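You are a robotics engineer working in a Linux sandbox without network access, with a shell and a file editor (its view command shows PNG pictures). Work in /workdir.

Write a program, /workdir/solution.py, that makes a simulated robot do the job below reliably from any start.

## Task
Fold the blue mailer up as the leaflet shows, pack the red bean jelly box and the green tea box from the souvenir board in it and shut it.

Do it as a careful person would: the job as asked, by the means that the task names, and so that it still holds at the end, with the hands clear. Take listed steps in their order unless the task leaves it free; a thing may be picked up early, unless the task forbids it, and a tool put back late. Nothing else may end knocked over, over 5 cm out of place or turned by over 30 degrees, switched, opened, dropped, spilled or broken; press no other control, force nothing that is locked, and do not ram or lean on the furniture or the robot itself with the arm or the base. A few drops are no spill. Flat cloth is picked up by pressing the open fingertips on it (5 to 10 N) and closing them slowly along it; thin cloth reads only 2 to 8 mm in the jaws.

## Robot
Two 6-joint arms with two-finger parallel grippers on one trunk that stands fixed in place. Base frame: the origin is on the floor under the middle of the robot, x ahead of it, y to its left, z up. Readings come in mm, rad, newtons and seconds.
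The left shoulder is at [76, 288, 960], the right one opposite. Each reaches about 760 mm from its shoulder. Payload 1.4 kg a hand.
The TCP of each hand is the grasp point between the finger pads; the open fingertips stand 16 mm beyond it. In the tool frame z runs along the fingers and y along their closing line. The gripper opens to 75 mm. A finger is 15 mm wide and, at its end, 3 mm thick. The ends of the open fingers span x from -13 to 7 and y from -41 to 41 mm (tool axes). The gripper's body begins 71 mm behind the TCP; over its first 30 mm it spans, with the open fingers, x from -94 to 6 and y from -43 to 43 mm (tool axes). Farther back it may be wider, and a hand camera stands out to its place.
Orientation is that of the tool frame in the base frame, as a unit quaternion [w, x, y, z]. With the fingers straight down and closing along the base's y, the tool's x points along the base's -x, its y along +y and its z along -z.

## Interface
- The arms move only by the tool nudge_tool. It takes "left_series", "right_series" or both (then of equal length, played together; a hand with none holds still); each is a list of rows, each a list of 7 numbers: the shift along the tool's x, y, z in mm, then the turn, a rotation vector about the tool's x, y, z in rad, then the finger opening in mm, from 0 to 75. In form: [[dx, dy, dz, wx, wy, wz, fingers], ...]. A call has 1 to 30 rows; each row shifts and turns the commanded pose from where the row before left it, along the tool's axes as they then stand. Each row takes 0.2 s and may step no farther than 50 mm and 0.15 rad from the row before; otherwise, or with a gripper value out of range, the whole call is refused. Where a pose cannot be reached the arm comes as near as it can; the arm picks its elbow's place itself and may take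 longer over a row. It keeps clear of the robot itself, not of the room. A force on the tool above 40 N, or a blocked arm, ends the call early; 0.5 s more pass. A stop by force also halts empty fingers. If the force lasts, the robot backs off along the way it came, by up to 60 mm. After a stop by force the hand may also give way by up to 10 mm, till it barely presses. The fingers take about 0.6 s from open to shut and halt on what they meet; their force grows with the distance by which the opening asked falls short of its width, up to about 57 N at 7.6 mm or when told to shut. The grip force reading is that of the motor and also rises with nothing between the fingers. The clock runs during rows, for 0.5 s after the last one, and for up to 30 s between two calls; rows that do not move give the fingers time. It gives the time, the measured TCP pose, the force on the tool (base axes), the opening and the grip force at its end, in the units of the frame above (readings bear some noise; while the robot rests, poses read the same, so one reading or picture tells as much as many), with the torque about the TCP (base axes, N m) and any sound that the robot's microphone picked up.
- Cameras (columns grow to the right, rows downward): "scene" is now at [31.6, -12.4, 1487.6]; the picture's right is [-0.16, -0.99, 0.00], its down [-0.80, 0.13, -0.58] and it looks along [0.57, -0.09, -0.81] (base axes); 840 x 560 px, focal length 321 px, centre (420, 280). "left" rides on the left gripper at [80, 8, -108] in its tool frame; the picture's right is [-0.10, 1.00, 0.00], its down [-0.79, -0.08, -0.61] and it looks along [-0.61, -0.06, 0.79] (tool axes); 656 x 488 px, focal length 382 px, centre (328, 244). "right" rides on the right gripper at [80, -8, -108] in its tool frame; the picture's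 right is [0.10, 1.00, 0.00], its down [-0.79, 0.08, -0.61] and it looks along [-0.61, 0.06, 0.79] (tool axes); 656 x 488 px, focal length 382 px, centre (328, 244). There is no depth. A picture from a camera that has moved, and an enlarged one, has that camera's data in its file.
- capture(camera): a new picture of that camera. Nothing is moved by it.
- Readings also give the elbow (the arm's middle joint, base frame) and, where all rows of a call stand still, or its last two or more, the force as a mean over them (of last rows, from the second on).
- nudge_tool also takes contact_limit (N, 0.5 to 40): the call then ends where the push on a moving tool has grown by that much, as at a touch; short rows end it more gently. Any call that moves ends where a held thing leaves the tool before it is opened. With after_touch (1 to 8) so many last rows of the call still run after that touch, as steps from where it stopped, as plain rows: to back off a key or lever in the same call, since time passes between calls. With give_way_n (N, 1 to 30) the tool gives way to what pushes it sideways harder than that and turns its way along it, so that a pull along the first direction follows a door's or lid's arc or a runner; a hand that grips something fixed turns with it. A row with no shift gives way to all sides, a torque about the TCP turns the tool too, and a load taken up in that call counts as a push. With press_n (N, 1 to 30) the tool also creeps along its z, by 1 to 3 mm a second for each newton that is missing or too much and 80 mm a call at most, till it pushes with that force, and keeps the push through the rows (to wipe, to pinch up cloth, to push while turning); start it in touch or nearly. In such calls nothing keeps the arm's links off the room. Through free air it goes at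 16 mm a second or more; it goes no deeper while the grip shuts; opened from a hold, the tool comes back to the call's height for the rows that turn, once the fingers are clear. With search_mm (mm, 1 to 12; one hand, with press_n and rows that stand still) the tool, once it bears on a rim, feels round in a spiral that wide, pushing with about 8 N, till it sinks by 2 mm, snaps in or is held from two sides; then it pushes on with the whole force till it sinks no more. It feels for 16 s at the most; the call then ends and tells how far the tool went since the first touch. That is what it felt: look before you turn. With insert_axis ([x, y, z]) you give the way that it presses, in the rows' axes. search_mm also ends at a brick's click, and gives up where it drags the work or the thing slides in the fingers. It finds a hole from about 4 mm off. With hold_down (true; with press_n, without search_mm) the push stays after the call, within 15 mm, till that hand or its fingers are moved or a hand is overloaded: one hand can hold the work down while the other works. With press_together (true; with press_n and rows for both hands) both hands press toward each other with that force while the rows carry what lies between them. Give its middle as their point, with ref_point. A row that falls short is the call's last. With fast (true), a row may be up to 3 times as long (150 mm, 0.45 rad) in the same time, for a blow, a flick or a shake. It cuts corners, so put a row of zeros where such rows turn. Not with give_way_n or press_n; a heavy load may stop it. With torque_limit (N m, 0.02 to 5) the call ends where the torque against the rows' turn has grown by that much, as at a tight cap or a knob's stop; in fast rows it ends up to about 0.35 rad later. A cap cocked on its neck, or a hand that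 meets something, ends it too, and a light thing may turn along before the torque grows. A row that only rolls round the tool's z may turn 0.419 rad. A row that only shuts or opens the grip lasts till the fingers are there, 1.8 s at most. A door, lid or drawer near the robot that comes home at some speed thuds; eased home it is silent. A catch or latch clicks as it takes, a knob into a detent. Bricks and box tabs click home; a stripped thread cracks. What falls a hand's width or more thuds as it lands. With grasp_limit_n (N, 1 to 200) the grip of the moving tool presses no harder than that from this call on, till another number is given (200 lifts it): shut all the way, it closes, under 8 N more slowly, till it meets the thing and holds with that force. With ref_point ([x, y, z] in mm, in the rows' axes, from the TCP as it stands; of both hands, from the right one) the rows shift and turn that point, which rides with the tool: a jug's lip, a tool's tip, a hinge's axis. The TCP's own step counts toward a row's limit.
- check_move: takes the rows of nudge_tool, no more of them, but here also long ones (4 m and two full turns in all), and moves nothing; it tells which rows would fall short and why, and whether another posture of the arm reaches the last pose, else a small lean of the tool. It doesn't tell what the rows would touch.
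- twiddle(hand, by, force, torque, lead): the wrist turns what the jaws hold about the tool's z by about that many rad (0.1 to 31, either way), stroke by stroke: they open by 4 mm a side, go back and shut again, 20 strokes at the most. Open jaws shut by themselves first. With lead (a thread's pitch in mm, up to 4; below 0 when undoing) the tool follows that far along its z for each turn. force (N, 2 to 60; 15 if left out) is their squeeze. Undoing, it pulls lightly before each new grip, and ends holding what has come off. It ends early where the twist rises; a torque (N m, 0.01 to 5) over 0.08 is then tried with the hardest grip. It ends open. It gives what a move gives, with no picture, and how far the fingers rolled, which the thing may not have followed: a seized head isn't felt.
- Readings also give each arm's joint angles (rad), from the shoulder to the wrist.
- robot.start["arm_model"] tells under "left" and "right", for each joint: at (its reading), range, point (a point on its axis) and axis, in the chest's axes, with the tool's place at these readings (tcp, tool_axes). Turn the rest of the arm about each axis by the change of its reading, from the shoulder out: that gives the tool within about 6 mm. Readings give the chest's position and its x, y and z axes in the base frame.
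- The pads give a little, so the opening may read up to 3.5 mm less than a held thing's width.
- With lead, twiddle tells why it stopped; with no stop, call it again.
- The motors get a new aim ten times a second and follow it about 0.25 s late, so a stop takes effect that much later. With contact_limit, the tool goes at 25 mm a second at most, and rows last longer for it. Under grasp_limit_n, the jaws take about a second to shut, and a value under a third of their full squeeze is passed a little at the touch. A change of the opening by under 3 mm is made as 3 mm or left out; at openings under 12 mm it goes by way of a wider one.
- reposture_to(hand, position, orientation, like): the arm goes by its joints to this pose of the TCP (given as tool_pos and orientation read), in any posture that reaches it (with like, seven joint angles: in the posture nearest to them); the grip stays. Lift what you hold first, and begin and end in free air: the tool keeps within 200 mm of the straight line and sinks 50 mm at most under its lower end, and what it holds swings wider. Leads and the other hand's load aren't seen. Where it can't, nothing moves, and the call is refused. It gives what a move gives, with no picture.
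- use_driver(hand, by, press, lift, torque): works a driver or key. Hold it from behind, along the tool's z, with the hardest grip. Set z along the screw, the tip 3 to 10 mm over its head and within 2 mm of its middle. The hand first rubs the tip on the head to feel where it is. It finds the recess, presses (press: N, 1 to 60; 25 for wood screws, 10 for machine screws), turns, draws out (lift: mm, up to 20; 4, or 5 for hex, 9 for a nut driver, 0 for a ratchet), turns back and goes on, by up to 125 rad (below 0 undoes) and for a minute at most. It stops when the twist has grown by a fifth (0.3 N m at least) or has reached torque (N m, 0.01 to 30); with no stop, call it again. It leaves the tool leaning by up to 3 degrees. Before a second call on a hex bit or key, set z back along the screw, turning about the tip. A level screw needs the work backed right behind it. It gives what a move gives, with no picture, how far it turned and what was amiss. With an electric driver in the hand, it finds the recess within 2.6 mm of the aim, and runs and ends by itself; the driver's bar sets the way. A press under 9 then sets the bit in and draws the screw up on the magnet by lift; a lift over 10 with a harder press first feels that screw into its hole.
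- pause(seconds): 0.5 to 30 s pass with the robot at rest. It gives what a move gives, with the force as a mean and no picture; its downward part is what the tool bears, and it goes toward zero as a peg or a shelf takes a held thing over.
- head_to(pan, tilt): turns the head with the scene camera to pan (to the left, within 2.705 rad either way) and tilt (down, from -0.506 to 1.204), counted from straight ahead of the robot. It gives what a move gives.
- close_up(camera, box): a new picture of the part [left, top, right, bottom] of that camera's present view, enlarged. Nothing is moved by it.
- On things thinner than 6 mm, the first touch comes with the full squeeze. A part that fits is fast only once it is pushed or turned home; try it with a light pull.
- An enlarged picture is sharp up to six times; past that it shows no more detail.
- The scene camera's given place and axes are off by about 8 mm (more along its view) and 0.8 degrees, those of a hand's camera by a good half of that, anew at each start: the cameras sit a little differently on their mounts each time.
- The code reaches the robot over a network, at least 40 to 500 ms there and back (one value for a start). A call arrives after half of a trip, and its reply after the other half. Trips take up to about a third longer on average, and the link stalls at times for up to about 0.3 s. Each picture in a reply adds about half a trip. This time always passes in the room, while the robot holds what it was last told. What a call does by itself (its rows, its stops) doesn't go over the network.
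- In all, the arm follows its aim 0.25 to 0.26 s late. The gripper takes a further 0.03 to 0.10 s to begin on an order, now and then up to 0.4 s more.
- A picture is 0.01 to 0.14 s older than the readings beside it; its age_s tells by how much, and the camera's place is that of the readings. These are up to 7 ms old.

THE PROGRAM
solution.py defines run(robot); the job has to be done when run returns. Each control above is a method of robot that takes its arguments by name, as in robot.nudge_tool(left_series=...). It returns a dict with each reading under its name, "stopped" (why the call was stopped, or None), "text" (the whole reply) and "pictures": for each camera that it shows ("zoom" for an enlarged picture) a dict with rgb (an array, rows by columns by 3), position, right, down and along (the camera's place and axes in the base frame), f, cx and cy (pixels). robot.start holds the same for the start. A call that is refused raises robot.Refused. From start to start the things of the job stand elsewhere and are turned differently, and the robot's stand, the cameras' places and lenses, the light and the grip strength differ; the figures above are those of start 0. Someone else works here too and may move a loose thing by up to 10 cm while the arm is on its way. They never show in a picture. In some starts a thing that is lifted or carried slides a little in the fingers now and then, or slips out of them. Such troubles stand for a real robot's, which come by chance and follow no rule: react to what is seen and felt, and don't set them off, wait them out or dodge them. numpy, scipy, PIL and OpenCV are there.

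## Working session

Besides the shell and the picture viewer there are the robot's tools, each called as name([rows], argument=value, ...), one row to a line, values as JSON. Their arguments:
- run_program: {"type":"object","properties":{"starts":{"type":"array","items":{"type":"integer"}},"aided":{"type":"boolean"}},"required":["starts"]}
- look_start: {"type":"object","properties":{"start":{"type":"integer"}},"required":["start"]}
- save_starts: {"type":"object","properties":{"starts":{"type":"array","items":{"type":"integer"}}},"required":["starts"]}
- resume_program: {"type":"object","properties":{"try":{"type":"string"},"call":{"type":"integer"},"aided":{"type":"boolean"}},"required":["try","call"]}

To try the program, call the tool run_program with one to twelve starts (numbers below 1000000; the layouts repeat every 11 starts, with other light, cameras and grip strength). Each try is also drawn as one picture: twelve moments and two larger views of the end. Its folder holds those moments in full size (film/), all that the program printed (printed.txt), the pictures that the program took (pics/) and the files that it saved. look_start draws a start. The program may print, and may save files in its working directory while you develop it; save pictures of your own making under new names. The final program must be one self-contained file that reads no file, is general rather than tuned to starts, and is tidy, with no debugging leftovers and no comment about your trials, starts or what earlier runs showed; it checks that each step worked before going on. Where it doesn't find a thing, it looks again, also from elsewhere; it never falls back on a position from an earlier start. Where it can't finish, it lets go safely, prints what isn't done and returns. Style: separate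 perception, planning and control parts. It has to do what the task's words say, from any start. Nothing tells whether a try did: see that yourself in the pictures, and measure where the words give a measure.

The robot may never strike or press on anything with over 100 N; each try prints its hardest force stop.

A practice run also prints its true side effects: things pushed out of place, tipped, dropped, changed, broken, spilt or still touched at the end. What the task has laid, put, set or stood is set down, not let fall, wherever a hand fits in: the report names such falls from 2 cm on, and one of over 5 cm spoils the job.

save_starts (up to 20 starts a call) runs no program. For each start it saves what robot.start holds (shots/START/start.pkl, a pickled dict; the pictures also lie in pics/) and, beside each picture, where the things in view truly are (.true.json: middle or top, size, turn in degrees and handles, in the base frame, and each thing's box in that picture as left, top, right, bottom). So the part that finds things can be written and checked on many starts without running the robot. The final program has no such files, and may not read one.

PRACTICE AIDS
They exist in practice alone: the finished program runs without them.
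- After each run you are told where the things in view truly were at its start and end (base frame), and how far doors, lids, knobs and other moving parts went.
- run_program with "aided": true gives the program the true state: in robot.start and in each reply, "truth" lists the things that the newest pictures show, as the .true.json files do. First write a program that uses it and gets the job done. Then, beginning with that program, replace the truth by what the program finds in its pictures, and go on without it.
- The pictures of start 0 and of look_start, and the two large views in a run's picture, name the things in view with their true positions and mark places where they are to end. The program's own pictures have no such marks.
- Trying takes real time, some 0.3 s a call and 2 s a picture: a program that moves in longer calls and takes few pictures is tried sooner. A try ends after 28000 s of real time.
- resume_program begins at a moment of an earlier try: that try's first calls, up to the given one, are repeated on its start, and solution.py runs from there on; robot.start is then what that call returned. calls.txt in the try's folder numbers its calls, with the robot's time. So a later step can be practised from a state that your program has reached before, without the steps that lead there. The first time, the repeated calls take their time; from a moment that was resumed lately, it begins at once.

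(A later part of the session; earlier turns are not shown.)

```bash
cd /workdir && cat src/45_*.py src/50_*.py src/60_*.py
```

```text
# ---------------------------------------------------------------------------
# Planning: poses and ways that the arms reach without touching what they should not
# ---------------------------------------------------------------------------
RANDOM = np.random.default_rng(0)
NO_PUSH = np.zeros(3)
NOTHING = np.zeros((0, 4))
BENCH_FRONT, BENCH_TOP = 165.0, 925.0           # the robot's own stand
FIELD_LOW, FIELD_HIGH, FIELD_STEP = np.array([-150, 0, -250]), np.array([155, 120, 70]), 2.5

# Where the tool should truly be, its opening, and the force that its point `at` should exert (None: as before).
Aim = namedtuple("Aim", "pose grip push at", defaults=(None, None, None, None))
# The tool's point `at` is to be on `point`, with one of the given axes; card: the mailer's points at that moment.
Stop = namedtuple("Stop", "point axes card grip push at", defaults=(0, NO_PUSH, TIP))
Route = namedtuple("Route", "cost hand aims hold", defaults=((),))       # hold: aims of the other hand
NO_ROUTE = Route(math.inf, None, [])


def _all_axes():
    axes = []
    for tilt in range(0, 91, 10):
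        count = max(1, round(30 * math.sin(math.radians(tilt))))
        for azimuth in np.arange(count) * 360 / count:
            lean = turn(turn(Z, azimuth) @ X, tilt) @ axes_from(-Z, x=X)
            axes += [lean @ turn(Z, roll) for roll in range(0, 360, 20)]
    return np.array(axes)


ANY_AXES = _all_axes()


@lru_cache(maxsize=None)
def hand_field(opening):
    grid = np.stack(np.meshgrid(*(np.arange(a, b + 1, FIELD_STEP, dtype=np.float32) for a, b in zip(FIELD_LOW, FIELD_HIGH)),
                                indexing="ij"), -1)
    return hand_distance(grid, opening).astype(np.float32)


@lru_cache(maxsize=None)
def hand_skin(opening):
    shares = np.array([[1, 0], [0.5, 0.5], [0, 1]])
    return thinned(np.vstack([np.kron(np.kron(shares, shares), shares) @ hull for hull in hand_hulls(opening)]), 12)


def thinned(points, step):
    return points[np.unique(np.floor(points / step), axis=0, return_index=True)[1]]


def swept(stops):
    """The card at all these stops at once."""
    return Card(thinned(np.vstack([stop.card.points for stop in stops]), 8), stops[0].card.sheets)


def balls(centres, radius):
    return np.c_[centres, np.full(len(centres), radius)]


def arm_solid(arm, aims):
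    """Balls (x, y, z, radius) that stand for an arm, and for its command, at all these aims."""
    parts = [NOTHING]
    for aim in aims:
        for pose in [aim.pose] + ([arm.led_pose(aim.pose, aim.push, aim.at)] if np.any(aim.push) else []):
            parts += [balls(pose(hand_skin(round(aim.grip))), 0),
                      balls(arm.postures(pose.p[None], pose.R[None])[2][0], arm.BALL_RADIUS)]
    return thinned(np.vstack(parts), 14)


def hand_gaps(p, R, opening, points):
    """For each tool pose and point: its distance from the gripper, and how far it is behind the fingertips."""
    local = points.astype(np.float32) @ R.astype(np.float32) - (p[:, None] @ R).astype(np.float32)
    local[..., 1] = np.abs(local[..., 1])
    field = hand_field(5 * round(opening / 5))
    cell = [np.clip((local[..., k] - float(FIELD_LOW[k])) / FIELD_STEP + 0.5, 0, field.shape[k] - 1).astype(np.int32)
            for k in range(3)]
    return field[tuple(cell)], float(TIP[2]) - local[..., 2]


class Room:
    """The table top and what stands on it beside the mailer."""

    def __init__(self, table, outline=((0, -900), (900, -900), (900, 900), (0, 900))):
        self.table, self.outline = table, np.array(outline, np.float32)
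        self.things = NOTHING

    def support(self, points):
        """How far inside the table's edge these points lie, at least."""
        return min(cv2.pointPolygonTest(self.outline, (float(x), float(y)), True) for x, y, _ in np.atleast_2d(points))

    def clearance(self, points):
        """How far these points are from the things on the table."""
        return np.min(cKDTree(points).query(self.things[:, :3])[0] - self.things[:, 3], initial=100)

    def strain(self, arm, p, R, opening, card, solid, berth=0.0, leeway=7):
        """Joint angles for tool poses, and a cost for nearing limits and obstacles (infinite where it won't do).

        The fingertips may touch the card and the table unless a berth is asked for.
        """
        q, margin, links = arm.postures(p, R)
        cost = np.where(margin > 0.06, (np.maximum(0, 0.25 - margin) / 0.1) ** 2, np.inf)
        cost += np.maximum(0, -arm.side * q[:, 0] - 0.7) ** 2

        def charge(shortfall):
            live = np.isfinite(cost)
            if live.any():
                short = np.maximum(shortfall(p[live], R[live], links[live]).reshape(live.sum(), -1).max(1), 0)
                cost[live] += np.where(short < leeway, (short / 2) ** 2, np.inf)

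        def wanted(back):
            return np.maximum(np.clip(0.16 * (back - 25), -4, 10), berth or -4)

        def table(p, R, links):
            corners = np.vstack(hand_hulls(opening))
            x, z = (p[:, k:k + 1] + R[:, k] @ corners.T for k in (0, 2))
            lower = links[:, arm.LOWER_ARM] - arm.BALL_RADIUS
            return np.c_[self.table + wanted(TIP[2] - corners[:, 2]) - z, np.minimum(BENCH_FRONT - x, BENCH_TOP - z),
                         self.table + 10 - lower[..., 2], np.minimum(BENCH_FRONT - lower[..., 0], BENCH_TOP - lower[..., 2]) + 18]

        def own_arm(p, R, links):
            return 55 - hand_distance((links[:, arm.UPPER_ARM] - p[:, None]) @ R, opening)

        def links_near(points, radius):
            tree = cKDTree(points)
            reach = arm.BALL_RADIUS + radius + 12
            return lambda p, R, links: reach - tree.query(links, distance_upper_bound=reach)[0]

        def near(points):
            return points[np.linalg.norm(points[:, :3] - p.mean(0), axis=1) < 270 + np.ptp(p, axis=0).max()]

        def hand_card(p, R, links):
            gap, back = hand_gaps(p, R, opening, near(card.points))
            return wanted(back) - gap

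        def pierced(p, R, links):
            ends = p[:, None] + (FINGER_LINES + np.sign(FINGER_LINES) * Y * opening / 2) @ R.transpose(0, 2, 1)
            through = np.zeros(len(p), bool)
            for name, frame in card.sheets.items():
                a, b = frame.local(ends).reshape(len(p), -1, 2, 3).transpose(2, 0, 1, 3)
                pose, line = np.nonzero(a[..., 2] * b[..., 2] < 0)
                a, b = a[pose, line], b[pose, line]
                through[pose[inside(PANELS[name].outline, a + (b - a) * a[:, 2:] / (a - b)[:, 2:])]] = True
            return through * 10.0

        def hand_solid(p, R, links):
            return 14 + near(solid)[:, 3] - hand_gaps(p, R, opening, near(solid)[:, :3])[0]

        solid = np.vstack([solid, self.things])
        checks = [table, own_arm, pierced, links_near(card.points, 0)] + [links_near(solid[solid[:, 3] == r, :3], r) for r in set(solid[:, 3])]
        for check in checks + [hand_card] * bool(len(near(card.points))) + [hand_solid] * bool(len(near(solid))):
            charge(check)
        return q, cost

    def route(self, arm, stops, solid=NOTHING):
        """Chooses the tool's axes at each stop so that the arm is strained and turned least."""
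        layers = []
        for stop in stops:
            p = stop.point - (stop.axes @ stop.at[..., None])[..., 0]
            q, cost = self.strain(arm, p, stop.axes, stop.grip, stop.card, solid)
            live = np.flatnonzero(np.isfinite(cost))
            q, cost, axes, before = q[live], cost[live], stop.axes[live], None
            if layers and len(live):
                q0, cost0, axes0 = layers[-1][:3]
                swing = np.degrees(np.arccos(np.clip((axes.reshape(-1, 9) @ axes0.reshape(-1, 9).T - 1) / 2, -1, 1)))
                near = (swing < 30) & (axes[..., 2] @ axes0[..., 2].T > 0.955) & (np.abs(q[:, 5:] - q0[:, 5]) < 1)
                total = cost0 + np.where(near, (swing / 25) ** 2, np.inf)
                cost, before = cost + total.min(1), total.argmin(1)
            if not np.isfinite(cost).any():
                return Route(math.inf, arm.hand, [None] * len(layers))
            layers.append((q, cost, axes, p[live], np.broadcast_to(stop.at, p.shape)[live], before))
        aims, k = [], np.argmin(cost)
        for stop, (_, _, axes, p, at, before) in zip(stops[::-1], layers[::-1]):
            aims.insert(0, Aim(Frame(p[k], axes[k]), stop.grip, stop.push, at[k]))
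            k = None if before is None else before[k]
        between = [(a.pose.towards(b.pose, 0.5), stop) for a, b, stop in zip(aims, aims[1:], stops[1:])]
        return Route(float(cost.min()) + sum(self.brush(pose, stop) for pose, stop in between), arm.hand, aims)

    @staticmethod
    def brush(pose, stop):
        """A cost for the card's touching the gripper well behind the fingertips."""
        gap, back = hand_gaps(pose.p[None], pose.R[None], stop.grip, stop.card.points)
        return float(np.max(3 - gap[back > 55], initial=0)) ** 2

    def held_route(self, arm, stops, cost, solid=NOTHING):
        """Like route, for a hand that keeps one of several holds throughout; each hold has a cost of its own."""
        cost, places = np.array(cost, float), []
        for k, stop in enumerate(stops):
            places.append(stop.point - (stop.axes @ stop.at[..., None])[..., 0])
            cost[arm.postures(places[k], stop.axes)[1] <= 0.06] = np.inf
            if not np.isfinite(cost).any():
                return Route(math.inf, arm.hand, [None] * k)
        for k, (stop, p) in enumerate(zip(stops, places)):
            live = np.isfinite(cost)
            cost[live] += self.strain(arm, p[live], stop.axes[live], stop.grip, stop.card, solid)[1]
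            if not np.isfinite(cost).any():
                return Route(math.inf, arm.hand, [None] * (100 + k))
        k = np.argmin(cost)
        return Route(float(cost[k]), arm.hand, [Aim(Frame(p[k], stop.axes[k]), stop.grip, stop.push, stop.at[k])
                                                for stop, p in zip(stops, places)])

    def press(self, arm, point, force, card, solid):
        """The route on which the shut fingertips press down on a point, as hard as the arm's command may lead."""
        p = point - ANY_AXES @ BALL
        q, cost = self.strain(arm, p, ANY_AXES, 0, card, solid)
        tries = [(k, share) for k in np.argsort(cost + ANY_AXES[:, 2, 2])[:40] for share in (1, 0.8, 0.6) if np.isfinite(cost[k])]
        if not tries or self.support(point) < 8:
            return Route(math.inf, arm.hand, [])
        aims = [Aim(Frame(p[k], ANY_AXES[k]), 0, -Z * force * share, BALL) for k, share in tries]
        led = [arm.led_pose(aim.pose, aim.push, BALL) for aim in aims]
        cost = np.array([cost[k] + 15 * (1 - share) + 0.3 * ANY_AXES[k, 2, 2] for k, share in tries])
        cost += Room(0).strain(arm, np.array([a.p for a in led]), np.array([a.R for a in led]), 0, Card(card.points[:0], {}), solid)[1] / 4
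        return Route(float(cost.min()), arm.hand, [aims[np.argmin(cost)]])

    def standoff(self, arm, pose, opening, card, solid):
        """A pose in free air from which a straight move leads to this one."""
        back = -pose.R[:, 2]
        ways = [unit(a * back + b * Z + side) for a, b in ((1, 0), (1, 1), (0, 1), (0.2, 0.2))
                for side in [NO_PUSH] + [turn(Z, k * 45) @ X * 0.6 for k in range(8)]]
        shifts = np.array([way * length for length in (30, 50, 75, 12) for way in ways] + [NO_PUSH])
        R = np.repeat(pose.R[None], len(shifts), 0)
        cost = np.arange(len(shifts)) / 50
        for share, berth in zip(np.arange(1, 9) / 8, (0, 2, 4, 6, 7, 8, 8, 16)):
            cost += np.minimum(self.strain(arm, pose.p + shifts * share, R, opening, card, solid, berth, 50)[1], 1000)
        return pose.shifted(shifts[np.argmin(cost)])

    def way(self, arm, start, end, opening, card, solid):
        """Poses between which the joints can go straight from one pose to another through free air."""
        ends = [arm.postures(pose.p[None], pose.R[None])[0][0] for pose in (start, end)]
        scale = np.array([450, 450, 400, 250, 180, 120])
        cramped = np.minimum(self.strain(arm, np.array([start.p, end.p]), np.array([start.R, end.R]), opening, card, solid, 12, 30)[1], 60)

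        def length(a, b):
            return np.linalg.norm((a - b) * scale, axis=-1)

        def free_share(a, b, berth):
            qs = np.linspace(a, b, 3 + int(length(a, b) / 16))[1:-1]
            poses = [arm.true_pose(q) for q in qs]
            p, R = np.array([pose.p for pose in poses]), np.array([pose.R for pose in poses])
            from_ends = np.array([length(qs, q) for q in ends])
            midway = from_ends.min(0) > 70
            allowed = 10 + cramped @ np.clip(1.5 - from_ends / 80, 0, 1)
            blocked = np.zeros(len(qs), bool)
            for part, wanted in ((midway, berth), (~midway, 12)):
                if part.any():
                    blocked[part] = self.strain(arm, p[part], R[part], opening, card, solid, wanted, 30)[1] > allowed[part]
            return np.argmax(blocked) / (len(qs) + 1) if blocked.any() else 1

        trees = [[[q]] for q in ends]          # two trees of branches grow towards each other
        for k in range(700):
            berth = 28 if k < 120 else 14
            mine, theirs = trees[k % 2], trees[1 - k % 2]
            branch = mine[0]
            if k:
                pose = arm.true_pose(mine[RANDOM.integers(len(mine))][-1] if k > 30 else branch[0])
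                pose = pose.shifted(Z * RANDOM.uniform(0, 130) - pose.R[:, 2] * RANDOM.uniform(0, 90))
                q = arm.postures(pose.p[None], pose.R[None])[0][0] + RANDOM.normal(0, min(15 + k, 110), 6) / scale
                q = np.clip(q + (theirs[0][0] - q) * RANDOM.uniform() ** 2, arm.LOW + 0.2, arm.HIGH - 0.2)
                branch = min(mine, key=lambda branch: length(branch[-1], q))
                share = free_share(branch[-1], q, berth) - 0.15
                if share * length(branch[-1], q) < 20:
                    continue
                branch = branch + [branch[-1] + (q - branch[-1]) * share]
                mine.append(branch)
            other = min(theirs, key=lambda other: length(other[-1], branch[-1]))
            if free_share(branch[-1], other[-1], berth) == 1:
                way = (branch + other[::-1])[::1 if k % 2 == 0 else -1]
                for i in range(len(way) - 2, 0, -1):
                    if free_share(way[i - 1], way[i + 1], berth) == 1:
                        del way[i]
                return [arm.true_pose(q) for q in way[1:-1]] + [end]
        raise Trouble("the %s arm has no free way" % arm.hand)


# ---------------------------------------------------------------------------
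# Control
# ---------------------------------------------------------------------------
class Drive:
    """Turns aims of one hand into rows, leading each soft joint by its friction and by the wanted push."""

    def __init__(self, arm, reply):
        self.arm = arm
        self.grip = float(np.clip(reply[arm.hand + "_grip_width"], 0, 75))
        self.anchor(reply)

    def anchor(self, reply):
        self.q = self.arm.joints(reply)
        self.command = self.q.copy()
        self.heading = np.zeros(6)
        self.trim = np.zeros(6)
        self.push, self.at = NO_PUSH, TIP

    @property
    def pose(self):
        return self.arm.true_pose(self.q, self.arm.give(self.q, 0))

    def lead(self, q, grip, push, at):
        """The joint command under which the arm comes to q and exerts the push."""
        arm = self.arm
        self.heading = np.clip(self.heading + (q - self.q) / 0.002, -1, 1)
        self.q, self.grip, self.push, self.at = q, grip, push, at
        return q + (arm.FRICTION + arm.BACKLASH) * self.heading + self.trim + arm.push_torques(q, push, at) / arm.STIFFNESS

    def rows_needed(self, command):
        step = self.arm.read_pose(self.command).inverse() @ self.arm.read_pose(command)
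        return max(1, math.ceil(np.linalg.norm(step.p) / 46), math.ceil(np.linalg.norm(to_rotvec(step.R)) / 0.14))

    def rows_to(self, command, count):
        poses = [self.arm.read_pose(q) for q in np.linspace(self.command, command, count + 1)]
        self.command = command
        steps = [a.inverse() @ b for a, b in zip(poses, poses[1:])]
        return [[*step.p, *to_rotvec(step.R), self.grip] for step in steps]


class Body:
    """Moves the arms to true poses and keeps the latest readings."""

    def __init__(self, robot):
        self.robot = robot
        self.reply = robot.start
        self.clicked = False
        self.adrift = set()
        self.arms = {hand: Arm(hand) for hand in HANDS}
        self.drives = {hand: Drive(self.arms[hand], robot.start) for hand in HANDS}

    def note(self, reply):
        if "left_joint angles" in reply:
            self.reply = reply
        if "click" in reply.get("heard", ""):
            self.clicked = True
        return reply

    def joints(self, hand):
        return self.arms[hand].joints(self.reply)

    def give(self, hand):
        q = self.joints(hand)
        return self.arms[hand].give(q, np.tanh((self.drives[hand].command - q) / 0.003))

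    def pose(self, hand):
        return self.arms[hand].true_pose(self.joints(hand), self.give(hand))

    def opening(self, hand):
        return self.reply[hand + "_grip_width"]

    def _solve(self, hand, pose):
        q, margin = self.arms[hand].solve(pose)
        if margin < 0.01:
            raise Trouble("a pose is out of the %s arm's reach" % hand)
        return q

    def _track(self, aims, step, by_joints):
        """Per hand, the joint angles, opening and push of each row; the hands pass their aims together."""
        state = {hand: Aim(d.pose, d.grip, d.push, d.at) for hand, d in self.drives.items() if hand in aims}
        track = {hand: [] for hand in aims}
        for k in range(max(map(len, aims.values()))):
            legs = {}
            for hand, old in state.items():
                new = aims[hand][min(k, len(aims[hand]) - 1)]
                state[hand] = Aim(*(a if b is None else b for a, b in zip(old, new)))
                legs[hand] = (old, state[hand])
            ends = {hand: [self.arms[hand].solve(a.pose)[0], self._solve(hand, b.pose)] for hand, (a, b) in legs.items()}
            count = 1
            for hand, (a, b) in legs.items():
                length = max(np.linalg.norm(b.pose.p - a.pose.p), 300 * np.linalg.norm(to_rotvec(a.pose.R.T @ b.pose.R)))
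                if by_joints:
                    way = [self.arms[hand].read_pose(q) for q in np.linspace(*ends[hand], 9)]
                    length = 8 * max(max(np.linalg.norm(u.p - v.p), 300 * np.linalg.norm(to_rotvec(u.R.T @ v.R)))
                                     for u, v in zip(way, way[1:]))
                count = max(count, math.ceil(length / step), math.ceil(np.linalg.norm(np.subtract(b.push, a.push)) / 4))
            for share in np.arange(1, count + 1) / count:
                for hand, (a, b) in legs.items():
                    q0, q1 = ends[hand]
                    q = q0 + (q1 - q0) * share if by_joints else self._solve(hand, a.pose.towards(b.pose, share))
                    track[hand].append((q, b.grip, a.push + np.subtract(b.push, a.push) * share, b.at))
        return track

    def _play(self, track, **options):
        """Sends the track in calls. A call that ends because the card left the jaws goes on from there."""
        done, total = 0, max(map(len, track.values()))
        while done < total:
            rows, origins = {hand: [] for hand in track}, []
            while done < total and len(origins) < 26:
                commands = {hand: self.drives[hand].lead(*track[hand][done]) for hand in track}
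                count = max(self.drives[hand].rows_needed(command) for hand, command in commands.items())
                for hand, command in commands.items():
                    rows[hand] += self.drives[hand].rows_to(command, count)
                origins += [done] * count
                done += 1
            try:
                reply = self.note(self.robot.nudge_tool(**{hand + "_series": rows[hand] for hand in rows}, **options))
            except self.robot.Refused as refusal:
                self.adrift.update(rows)
                raise Trouble("a move was refused: %s" % refusal) from refusal
            if reply["stopped"]:
                for hand, drive in self.drives.items():
                    if hand not in track and drive.push.any():
                        track[hand] = [(drive.q, drive.grip, drive.push, drive.at)] * total
                    drive.anchor(reply)
                row = re.search(r"row (\d+)", reply["stopped"])
                if "left the tool" not in reply["stopped"] or not row:
                    self.adrift.update(HANDS)
                    raise Trouble("a move ended early: " + reply["stopped"])
                done = origins[min(int(row[1]), len(origins)) - 1]
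            for key in (key for key in reply if "out of reach" in key):
                self.adrift.update(hand for hand in HANDS if hand in key)
                if max(map(float, re.findall(r"short by ([\d.]+) mm", str(reply[key]))), default=math.inf) > 12:
                    raise Trouble("%s: %s" % (key, reply[key]))

    def anchor(self, hand):
        """After a move that fell short, sets the robot's command to where the hand is, so that it is known again."""
        if hand in self.adrift:
            self.adrift.remove(hand)
            position, orientation, joints = (self.reply[hand + key] for key in ("_tool_pos", "_orientation", "_joint angles"))
            with suppress(self.robot.Refused):
                before = self.reply
                self.note(self.robot.reposture_to(hand=hand, position=position, orientation=orientation, like=joints))
                self.drives[hand].anchor(before)

    def move(self, aims, step=25, wait=0, by_joints=False, **options):
        """Takes each hand through its list of aims, at most `step` mm a row, then rests for `wait` rows."""
        track = self._track(aims, step, by_joints)
        self._play({hand: rows + rows[-1:] * wait for hand, rows in track.items()}, **options)

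    def pause(self, seconds):
        self.note(self.robot.pause(seconds=seconds))

    def miss(self, hand):
        """How far the fingertips are from their aim."""
        return self.pose(hand)(TIP) - self.drives[hand].pose(TIP)

    def settle(self, hand, within=1.5, rounds=4):
        """In free air or against a light load, takes out what the joints still lack."""
        drive = self.drives[hand]
        for _ in range(rounds):
            if np.linalg.norm(self.miss(hand)) < within:
                break
            lack = drive.q + drive.arm.give(drive.q, 0) - self.joints(hand) - self.give(hand)
            drive.heading = np.clip(drive.heading + np.clip(lack / 0.004, -0.7, 0.7), -1, 1)
            drive.trim = np.clip(drive.trim + 0.7 * lack, -0.04, 0.04)
            self._play({hand: [(drive.q, drive.grip, drive.push, drive.at)]})

    def follow(self, hand, aims, step=10, within=3):
        """Goes from aim to aim against a light load, and makes sure of each."""
        for aim in aims:
            self.move({hand: [aim]}, step=step)
            self.settle(hand, within, 2)
            if np.linalg.norm(self.miss(hand)) > within + 12:
                raise Trouble("the %s hand is held up" % hand)

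    def relax(self, hand):
        """The hand stays where it is, and stops pushing."""
        self.anchor(hand)
        drive = self.drives[hand]
        drive.q, drive.heading, drive.trim = self.joints(hand), np.zeros(6), np.zeros(6)
        self._play({hand: [(drive.q, drive.grip, NO_PUSH, drive.at)]})


OTHER = dict(zip(HANDS, HANDS[::-1]))


class Hands:
    """Takes the hands to and from their work round what is in the way."""

    def __init__(self, body, room):
        self.body, self.room = body, room

    def solid(self, hand):
        """The other arm as it stands."""
        drive = self.body.drives[OTHER[hand]]
        return arm_solid(drive.arm, [Aim(drive.pose, drive.grip, drive.push, drive.at)])

    def travel(self, hand, pose, grip, mailer):
        self.body.anchor(hand)
        drive = self.body.drives[hand]
        drive.trim = np.zeros(6)
        way = self.room.way(drive.arm, drive.pose, pose, min(grip, drive.grip), mailer.card(), self.solid(hand))
        first = drive.arm.true_pose((drive.q + drive.arm.solve(way[0])[0]) / 2, drive.arm.give(drive.q, 0))
        self.body.move({hand: [Aim(first, None, NO_PUSH)] + [Aim(pose, grip) for pose in way]}, step=35, by_joints=True)

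    def standoff(self, hand, pose, grip, mailer):
        return self.room.standoff(self.body.arms[hand], pose, grip, mailer.card(), self.solid(hand))

    def reach(self, hand, aim, mailer, exactly=False):
        """Comes to an aim; the last bit is straight and slow."""
        off = self.standoff(hand, aim.pose, aim.grip, mailer)
        self.travel(hand, off, aim.grip, mailer)
        if exactly:
            self.body.move({hand: [Aim(aim.pose.towards(off, 0.25))]}, step=12)
            self.body.settle(hand)
        self.body.move({hand: [aim._replace(push=NO_PUSH), aim]}, step=4 if exactly else 10)

    def leave(self, hand, mailer):
        drive = self.body.drives[hand]
        self.body.move({hand: [Aim(None, None, NO_PUSH), Aim(self.standoff(hand, drive.pose, drive.grip, mailer))]}, step=12)

    def park(self, hand, mailer):
        arm = self.body.arms[hand]
        pose = arm.true_pose(np.array([0.7 * arm.side, 0.1, 1.7, 1.2, 0, 0]))
        if np.linalg.norm(self.body.drives[hand].pose.p - pose.p) > 10:
            self.travel(hand, pose, self.body.drives[hand].grip, mailer)
```

```bash
cd /workdir && sed -n 1,300p src/70_job.py
```

```text
# ---------------------------------------------------------------------------
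# The job
# ---------------------------------------------------------------------------
def cheapest(routes):
    return min(routes, key=lambda route: route.cost, default=NO_ROUTE)


class Straddles:
    """The ways to set the jaws across a flap: places along its crease, leans in its plane, and either finger inside."""

    def __init__(self, name, places, leans):
        self.name = name
        self.along, self.lean, self.flip = np.array([(a, b, c) for a in places for b in leans for c in SIDES], float).T
        self.axes = np.array([turn(Z, lean) @ axes_from(-Y, y=Z * flip) for lean, flip in zip(self.lean, self.flip)])
        self.corner = TIP - np.outer(np.sign(self.axes[:, 1, 0].round(3)), X) * FINGER_EDGE
        self.cost = (self.lean / 15) ** 2

    def stop(self, mailer, radius, angle, tool, grip, push=NO_PUSH, inner=0.0, under=0.0):
        """The fingertips' leading corner, `inner` towards the inner finger, lies at a radius and angle from the crease.

        The tool stands as if it held the flap at the angle `tool`.
        """
        return Stop(mailer.around(self.name, self.along, radius, angle, under),
                    mailer.crease(self.name).R @ turn(X, tool) @ self.axes, mailer.card(without=[self.name]),
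                    grip, push, self.corner + np.outer(self.flip, Y) * inner)

    def astride(self, mailer, radius, angle, tool):
        """Two stops that bring the open jaws down over the edge of a flap, which may lie aslant between them."""
        slant = (LENGTH[self.name] - radius) * math.sin(math.radians(tool - angle))
        stop = self.stop(mailer, radius, angle, tool, round(abs(slant)) + 17, NO_PUSH, slant / 2)
        return [stop._replace(at=stop.at + Z * (LENGTH[self.name] - radius + 10)), stop]


def poke(mailer, name, along, angle, radius, under=5.0, force=0.0, shift=NO_PUSH):
    """The stop at which the shut fingertips push a panel, which stands at an angle, square to its face."""
    shape = mailer.bent({name: angle})
    push = shape.crease(name).R @ turn(X, angle) @ Z * force
    shape = shape.loaded(name, shape.around(name, along, radius, angle), push)
    return Stop(shape.around(name, along, radius, angle, under) + shift, ANY_AXES, shape.card(), 0, push, BALL)


SET = 0.6                   # the share of a bend that a crease keeps when it is held for a while
OVERBEND = 148
UPRIGHT = 88
# How a side wall is rolled: angles of its three creases, the fingertip's radius, the tool's angle, opening and push.
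ROLL = np.array([(50, 0, 0, 52, 65, 0, 0), (70, 8, 8, 52, 68, 20, 1), (90, 12, 10, 52, 72, 45, 2), (90, 40, 12, 53, 75, 62, 2),
                 (90, 68, 12, 54, 76, 72, 2), (90, 92, 14, 54, 78, 70, 3), (90, 95, 30, 55, 82, 61, 4), (90, 95, 48, 56, 86, 49, 5),
                 (90, 95, 62, 57, 90, 35, 5)])
PLACES = {"front": (-60, -30, 30, 60), "tuck": (-40, 0, 40), "wing": (0,), "fear": (0,)}


class Skills:
    """What the hands can do with the mailer. Each skill has a planner, which lists routes, and carries out one route."""

    def __init__(self, eyes, hands, mailer):
        self.eyes, self.hands, self.body, self.room = eyes, hands, hands.body, hands.room
        self.mailer = mailer
        self.latched = set()
        self.tries = Counter()
        self.holder, self.parting = None, []
        self.doubted = np.zeros(3)          # where a hand's camera last missed a box

    def clear(self):
        for hand in HANDS:
            self.hands.park(hand, self.mailer)

    def let_go(self):
        """Frees both hands from their work: first the one that does not hold the mailer down."""
        body = self.body
        for hand in sorted(HANDS, key=lambda hand: hand == self.holder):
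            with suppress(Trouble):
                body.relax(hand)
                body.move({hand: [Aim(grip=min(75, body.opening(hand) + 16 * (body.opening(hand) > 1)))]}, wait=2, grasp_limit_n=200)
                self.hands.leave(hand, self.mailer)

    def held_routes(self, stops, cost, hands=HANDS):
        return [self.room.held_route(self.body.arms[hand], stops, cost) for hand in hands]

    def prise_routes(self, m, name):
        ways = Straddles(name, PLACES[name.rstrip("LR")], range(-36, 37, 12))
        grip = min(75, LENGTH[name] + 10)
        push = -Z * 27 - m.crease(name).R[:, 1] * 4
        tried = self.tries["raise the flap " + name]
        dip = (-3.2, -4.7, -2.5, -6)[tried % 4]
        stops = [ways.stop(m, -7, 0, 90 + dip, grip, -Z * 2, grip / 2 + 1.5, -CARD / 2)]
        stops += [ways.stop(m, -7, 0, 90 + roll, grip - 7, push, grip / 2 - 1, -CARD / 2) for roll in (dip, 7, 16, 28, 42)]
        cost = 2 * ways.cost + (tried > 1) * 4 * (ways.along != np.take(np.unique(ways.along), tried, mode="wrap"))
        return self.held_routes(stops, np.where([self.room.support(spot) > 5 for spot in stops[0].point], cost, np.inf))

    def prise(self, route, name):
        """Raises a flat panel: one fingertip presses beside the crease, the other takes the edge, and the hand rolls."""
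        m, body = self.mailer, self.body
        _, hand, aims, _ = route
        self.hands.reach(hand, aims[0], m, exactly=True)
        body.move({hand: [Aim(push=aims[1].push * Z), aims[1]]}, wait=1, grasp_limit_n=12)
        body.move({hand: [Aim(grip=0)]}, wait=2)
        snug = max(body.opening(hand), LENGTH[name]) - 5.5
        self.mark("grip", hand, name)
        body.move({hand: [aim._replace(grip=grip) for aim, grip in zip(aims[2:], (0, 0, snug, snug))]}, step=22)
        self.mark("roll", hand, name)
        last = body.drives[hand].pose
        body.move({hand: [Aim(last, 75, NO_PUSH), Aim(last.shifted(Z * 5 - last.R[:, 2] * 10))]}, step=8, grasp_limit_n=200)
        self.mailer = m.bent({name: 19})
        self.hands.leave(hand, self.mailer)

    def front_routes(self, m, top=140):
        ways = Straddles("front", PLACES["front"], range(-36, 37, 12))
        now, r = m.angles["front"], LENGTH["front"] - 16
        routes = []
        for first, turned in sorted({(max(now, a), b) for a in (40, 52, 64) for b in (130, 118)}):
            stops = ways.astride(m, r, now, first)
            stops += [ways.stop(m, r, angle, angle, 0, -Z * 3) for angle in np.linspace(first, turned, 6)]
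            stops += [ways.stop(m, r, turned + (top - turned) * share, turned, 0, -Z * push, inner)
                      for share, push, inner in ((0.3, 4, -1), (0.65, 5, -3), (1, 7, -4))]
            stops += [ways.stop(m, r, top, turned, 20, NO_PUSH, -10, under) for under in (10, 75)]
            routes += self.held_routes(stops, ways.cost + (first - now) ** 2 / 400 + (130 - turned) / 4)
        return routes

    def fold_front(self, route, name="front"):
        """Takes the raised front wall by its edge, folds it right over and presses it down."""
        m, body = self.mailer, self.body
        _, hand, aims, _ = route
        self.take(hand, aims)
        self.mark("pinch", hand, name)
        body.move({hand: aims[3:8]}, step=20)
        self.mark("turned", hand, name)
        body.move({hand: aims[8:11]}, step=15, wait=1, grasp_limit_n=8)
        self.overbend(hand, name, -Z, 1.5)
        self.mark("press", hand, name)
        body.move({hand: aims[11:]}, step=10, grasp_limit_n=200)
        self.mailer = m.bent({name: 78})
        self.hands.leave(hand, self.mailer)

    def take(self, hand, aims, squeeze=200):
        """Pinches a flap: over it, astride it, and with it in line with the fingers."""
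        body = self.body
        self.hands.reach(hand, aims[0], self.mailer)
        body.settle(hand)
        body.move({hand: [aims[1]]}, step=10, grasp_limit_n=squeeze)
        body.move({hand: [Aim(grip=aims[1].grip - 15 if aims[1].grip > 26 else 0)]}, wait=1)
        body.move({hand: [aims[2]]}, step=10, wait=1)

    def slide_way(self, m, goal):
        """Frames along which the mailer gets to a goal, in a bow round what lies in its way."""
        card, shares = m.frame.local(m.card().points), np.linspace(0, 1, 19)
        straight = [m.frame.towards(goal, share) for share in shares]
        wanted = np.interp(shares, (0, 0.5, 1), (self.room.clearance(m.frame(card)), 25, self.room.clearance(goal(card)))).clip(0, 25)

        def bowed(bow):
            return [frame.shifted(bow * 4 * share * (1 - share)) for frame, share in zip(straight, shares)]

        def cost(bow):
            return np.linalg.norm(bow) / 20 + max(max(0, least - self.room.clearance(frame(card))) + max(0, 60 - self.room.support(frame.p))
                                                  for frame, least in zip(bowed(bow)[1:-1:2], wanted[1:-1:2]))

        return bowed(min([NO_PUSH] + [turn(Z, 45 * k) @ X * far for far in (30, 70, 120) for k in range(8)], key=cost))

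    def slide_routes(self, m, name, frames):
        ways = Straddles(name, PLACES[name.rstrip("LR")], range(-45, 46, 15))
        now, r = m.angles[name], LENGTH[name] - 22
        routes = []
        for first, last in sorted({(max(now, a), max(now, b)) for a in (42, 62, 80) for b in (42, 65, 88)}):
            rest = max(now, rest_angle(max(first, last)))
            stops = ways.astride(m, r, now, first)
            stops += [ways.stop(m.moved(frame), r, angle, angle, 0, -Z * 2) for frame, angle in zip(frames, np.linspace(first, last, len(frames)))]
            stops += ways.astride(m.moved(frames[-1]), r, rest, last)[::-1]
            routes += self.held_routes(stops, ways.cost / 2 + (first + last - 2 * now) / 30 + np.linalg.norm(PANELS[name].hinge) / 40)
        return routes

    def slide(self, goal):
        """Slides the mailer by a raised flap to another place, or as much of the way as one hold allows; tells if it did."""
        m = self.mailer
        way, plans = self.slide_way(m, goal), []
        for frames, fine in ((way[::3], 0), (way[:13:2], 12), (way[:7], 24)):
            route = cheapest(route for name in m.handles() for route in self.slide_routes(m, name, frames))
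            plans.append((route.cost + fine, route, frames[-1]))
            if route.cost < 15:
                break
        cost, (_, hand, aims, _), end = min(plans, key=lambda plan: plan[0])
        if not math.isfinite(cost):
            return False
        self.take(hand, aims)
        self.mark("taken", hand)
        self.body.move({hand: aims[3:-2]}, step=20)
        self.body.settle(hand, 4, 2)
        self.mark("there", hand)
        self.mailer = m.moved(end)
        self.body.relax(hand)
        self.body.move({hand: [aims[-2]._replace(grip=aims[-2].grip - 12), *aims[-2:]]}, step=10)
        self.hands.leave(hand, self.mailer)
        return True

    def lift_routes(self, m):
        ways = Straddles("tuck", PLACES["tuck"], range(-45, 46, 15))
        back, lid, tuck = (m.angles[name] for name in ("back", "lid", "tuck"))
        routes = []
        for first, top in ((a, b) for a in (45, 70) for b in (135, 125, 115)):
            stops = ways.astride(m, 36, tuck, max(tuck, first - back - lid))
            for angle, tool in np.linspace((back, max(back + lid + tuck, first)), (top, top - 10), 8):
                shape = m.bent({"back": angle, "lid": lid if angle == back else 0})
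                stops.append(ways.stop(shape, 36, tool - angle - shape.angles["lid"], tool - angle - shape.angles["lid"], 0,
                                       shape.panels["lid"].R[:, 1] * 6 * (angle > back)))
            stops += [ways.stop(m.bent({"back": angle}), 36, -10, -10, 0) for angle in (0.85 * top, 0.7 * top)]
            stops += ways.astride(m.bent({"back": SET * top, "lid": 0}), 36, 3, -5)[::-1]
            routes += [self.with_holder(m, route, stops, [(x, y, -y / 30) for x in (-60, 0, 60) for y in (-40, -20)], 15)
                       for route in self.held_routes(stops, ways.cost / 2 + np.abs(ways.along) / 20 + (first - 45) / 15 + (135 - top) / 5)]
        return routes

    def lift_lid(self, route):
        """Takes the lid by its raised tuck flap and draws it up, taut, so that the back wall rises with it."""
        body = self.body
        hand, aims = self.hold_for(route)
        self.take(hand, aims)
        self.mark("taken", hand, "back")
        body.move({hand: aims[3:6]}, step=12)
        self.mark("half", hand, "back")
        body.move({hand: aims[6:-4]}, step=12)
        self.mark("up", hand, "back")
        body.move({hand: [Aim(push=NO_PUSH)]})
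        body.pause(8)
        self.mark("held", hand, "back")
        body.move({hand: aims[-4:]}, step=15)
        self.end(hand, {"back": 66, "tuck": 5})

    def back_routes(self, m):
        now, routes = m.angles["back"], []
        for x in (-55, 0, 55):
            places = [(now, 115, 30), (now, 115, 12)] + [(a, r, 5, 2.5) for a, r in zip(np.linspace(now + 5, 130, 4), (115, 115, 110, 90))]
            places += [(OVERBEND, 55, 5, 4), (120, 80, 8), (100, 100, 8), (88, 120, 16)]
            spots = [(side * far, y, abs(side * far - x) / 30) for side in SIDES for far, y in ((115, -30), (140, -44), (185, -38))]
            routes += self.poke_routes(m, [poke(m, "back", x, *place) for place in places], spots, 15)
        return routes

    def overbend(self, hand, name, way, under):
        """Presses a wall, whose ears by now bear on the side panels, just so far over and keeps it there for a while."""
        body, force, held = self.body, 8, 0
        while held < 5:
            body.move({hand: [Aim(push=way * force)]}, wait=5)
            _, y, z = self.mailer.crease(name).local(body.pose(hand)(body.drives[hand].at))
            lack = OVERBEND - math.degrees(math.atan2(z, y) + under / math.hypot(y, z))
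            self.mark("%.0f N %.0f" % (force, OVERBEND - lack), hand, name)
            held += lack < 2.5 or force == 19 or held > 0
            force = min(19, force + np.clip(lack - 1, -4, 2.5))

    def fold_back(self, route):
        """A fingertip pushes the back wall over from behind, so far that it springs back no more than to upright."""
        body = self.body
        hand, aims = self.begin(route)
        body.follow(hand, aims[1:2], within=4)
        body.move({hand: aims[2:-3]}, step=15)
        self.overbend(hand, "back", unit(unit(aims[-4].push) - Z), 4)
        body.move({hand: aims[-3:]}, step=15)
        self.end(hand, {"back": SET * OVERBEND})

    def true_routes(self, m, name):
        now, routes = m.angles[name], []
        for x in (-70, 70):
            for r in (52, 100)[:1 + (name == "back")]:
                places = [(now, r, 25), (now, r, 10), ((now + 92) / 2, r, 5, 1), (92, r, 4, 330 / r), (88, r, 8), (85, r, 16)]
                routes += self.poke_routes(m, [poke(m, name, x, *place) for place in places], [(x, 0, 0) for x in (-50, 0, 50)], 15)
        return routes

    def true_up(self, route, name):
        """Pushes a wall that has sagged until its ears stand on the floor."""
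        body = self.body
        hand, aims = self.begin(route)
        body.follow(hand, aims[1:3], within=3)
        body.move({hand: aims[3:4]}, step=8)
        self.mark("push", hand, name)
        body.pause(8)
        self.mark("held", hand, name)
        body.move({hand: aims[4:]}, step=4)
        self.end(hand, {name: UPRIGHT})

    def with_holder(self, m, route, stops, spots, force=12):
        """Adds the other hand, pressing on one of the spots (x, y, cost), to a route."""
        if not math.isfinite(route.cost):
            return route
        solid, card = arm_solid(self.body.arms[route.hand], route.aims), swept(stops)
        holds = [self.room.press(self.body.arms[OTHER[route.hand]], m.frame([x, y, 73 if abs(x) == 90 else CARD + 4]), force, card, solid) for x, y, _ in spots]
        costs = [hold.cost + spot[2] for hold, spot in zip(holds, spots)]
        return route._replace(cost=route.cost + min(costs), hold=holds[np.argmin(costs)].aims)

    def poke_routes(self, m, stops, spots, force=12):
        return [self.with_holder(m, self.room.route(arm, stops), stops, spots, force) for arm in self.body.arms.values()]

    def hold_for(self, route):
        """Holds the mailer for a route; returns the working hand and its aims."""
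        _, hand, aims, hold = route
        self.holder = OTHER[hand]
        if len(hold) == 1:
            self.hands.reach(OTHER[hand], hold[0], self.mailer, exactly=True)
        else:
            self.take(OTHER[hand], hold)
            self.body.move({OTHER[hand]: hold[3:4]})
            self.mailer = self.mailer.bent({"front": UPRIGHT})
        self.parting = hold[4:]
        drift = self.body.miss(OTHER[hand]) * (X + Y)
        self.mailer = self.mailer.moved(self.mailer.frame.shifted(drift))
        self.mark("drift %s" % self.mailer.frame.p)
```

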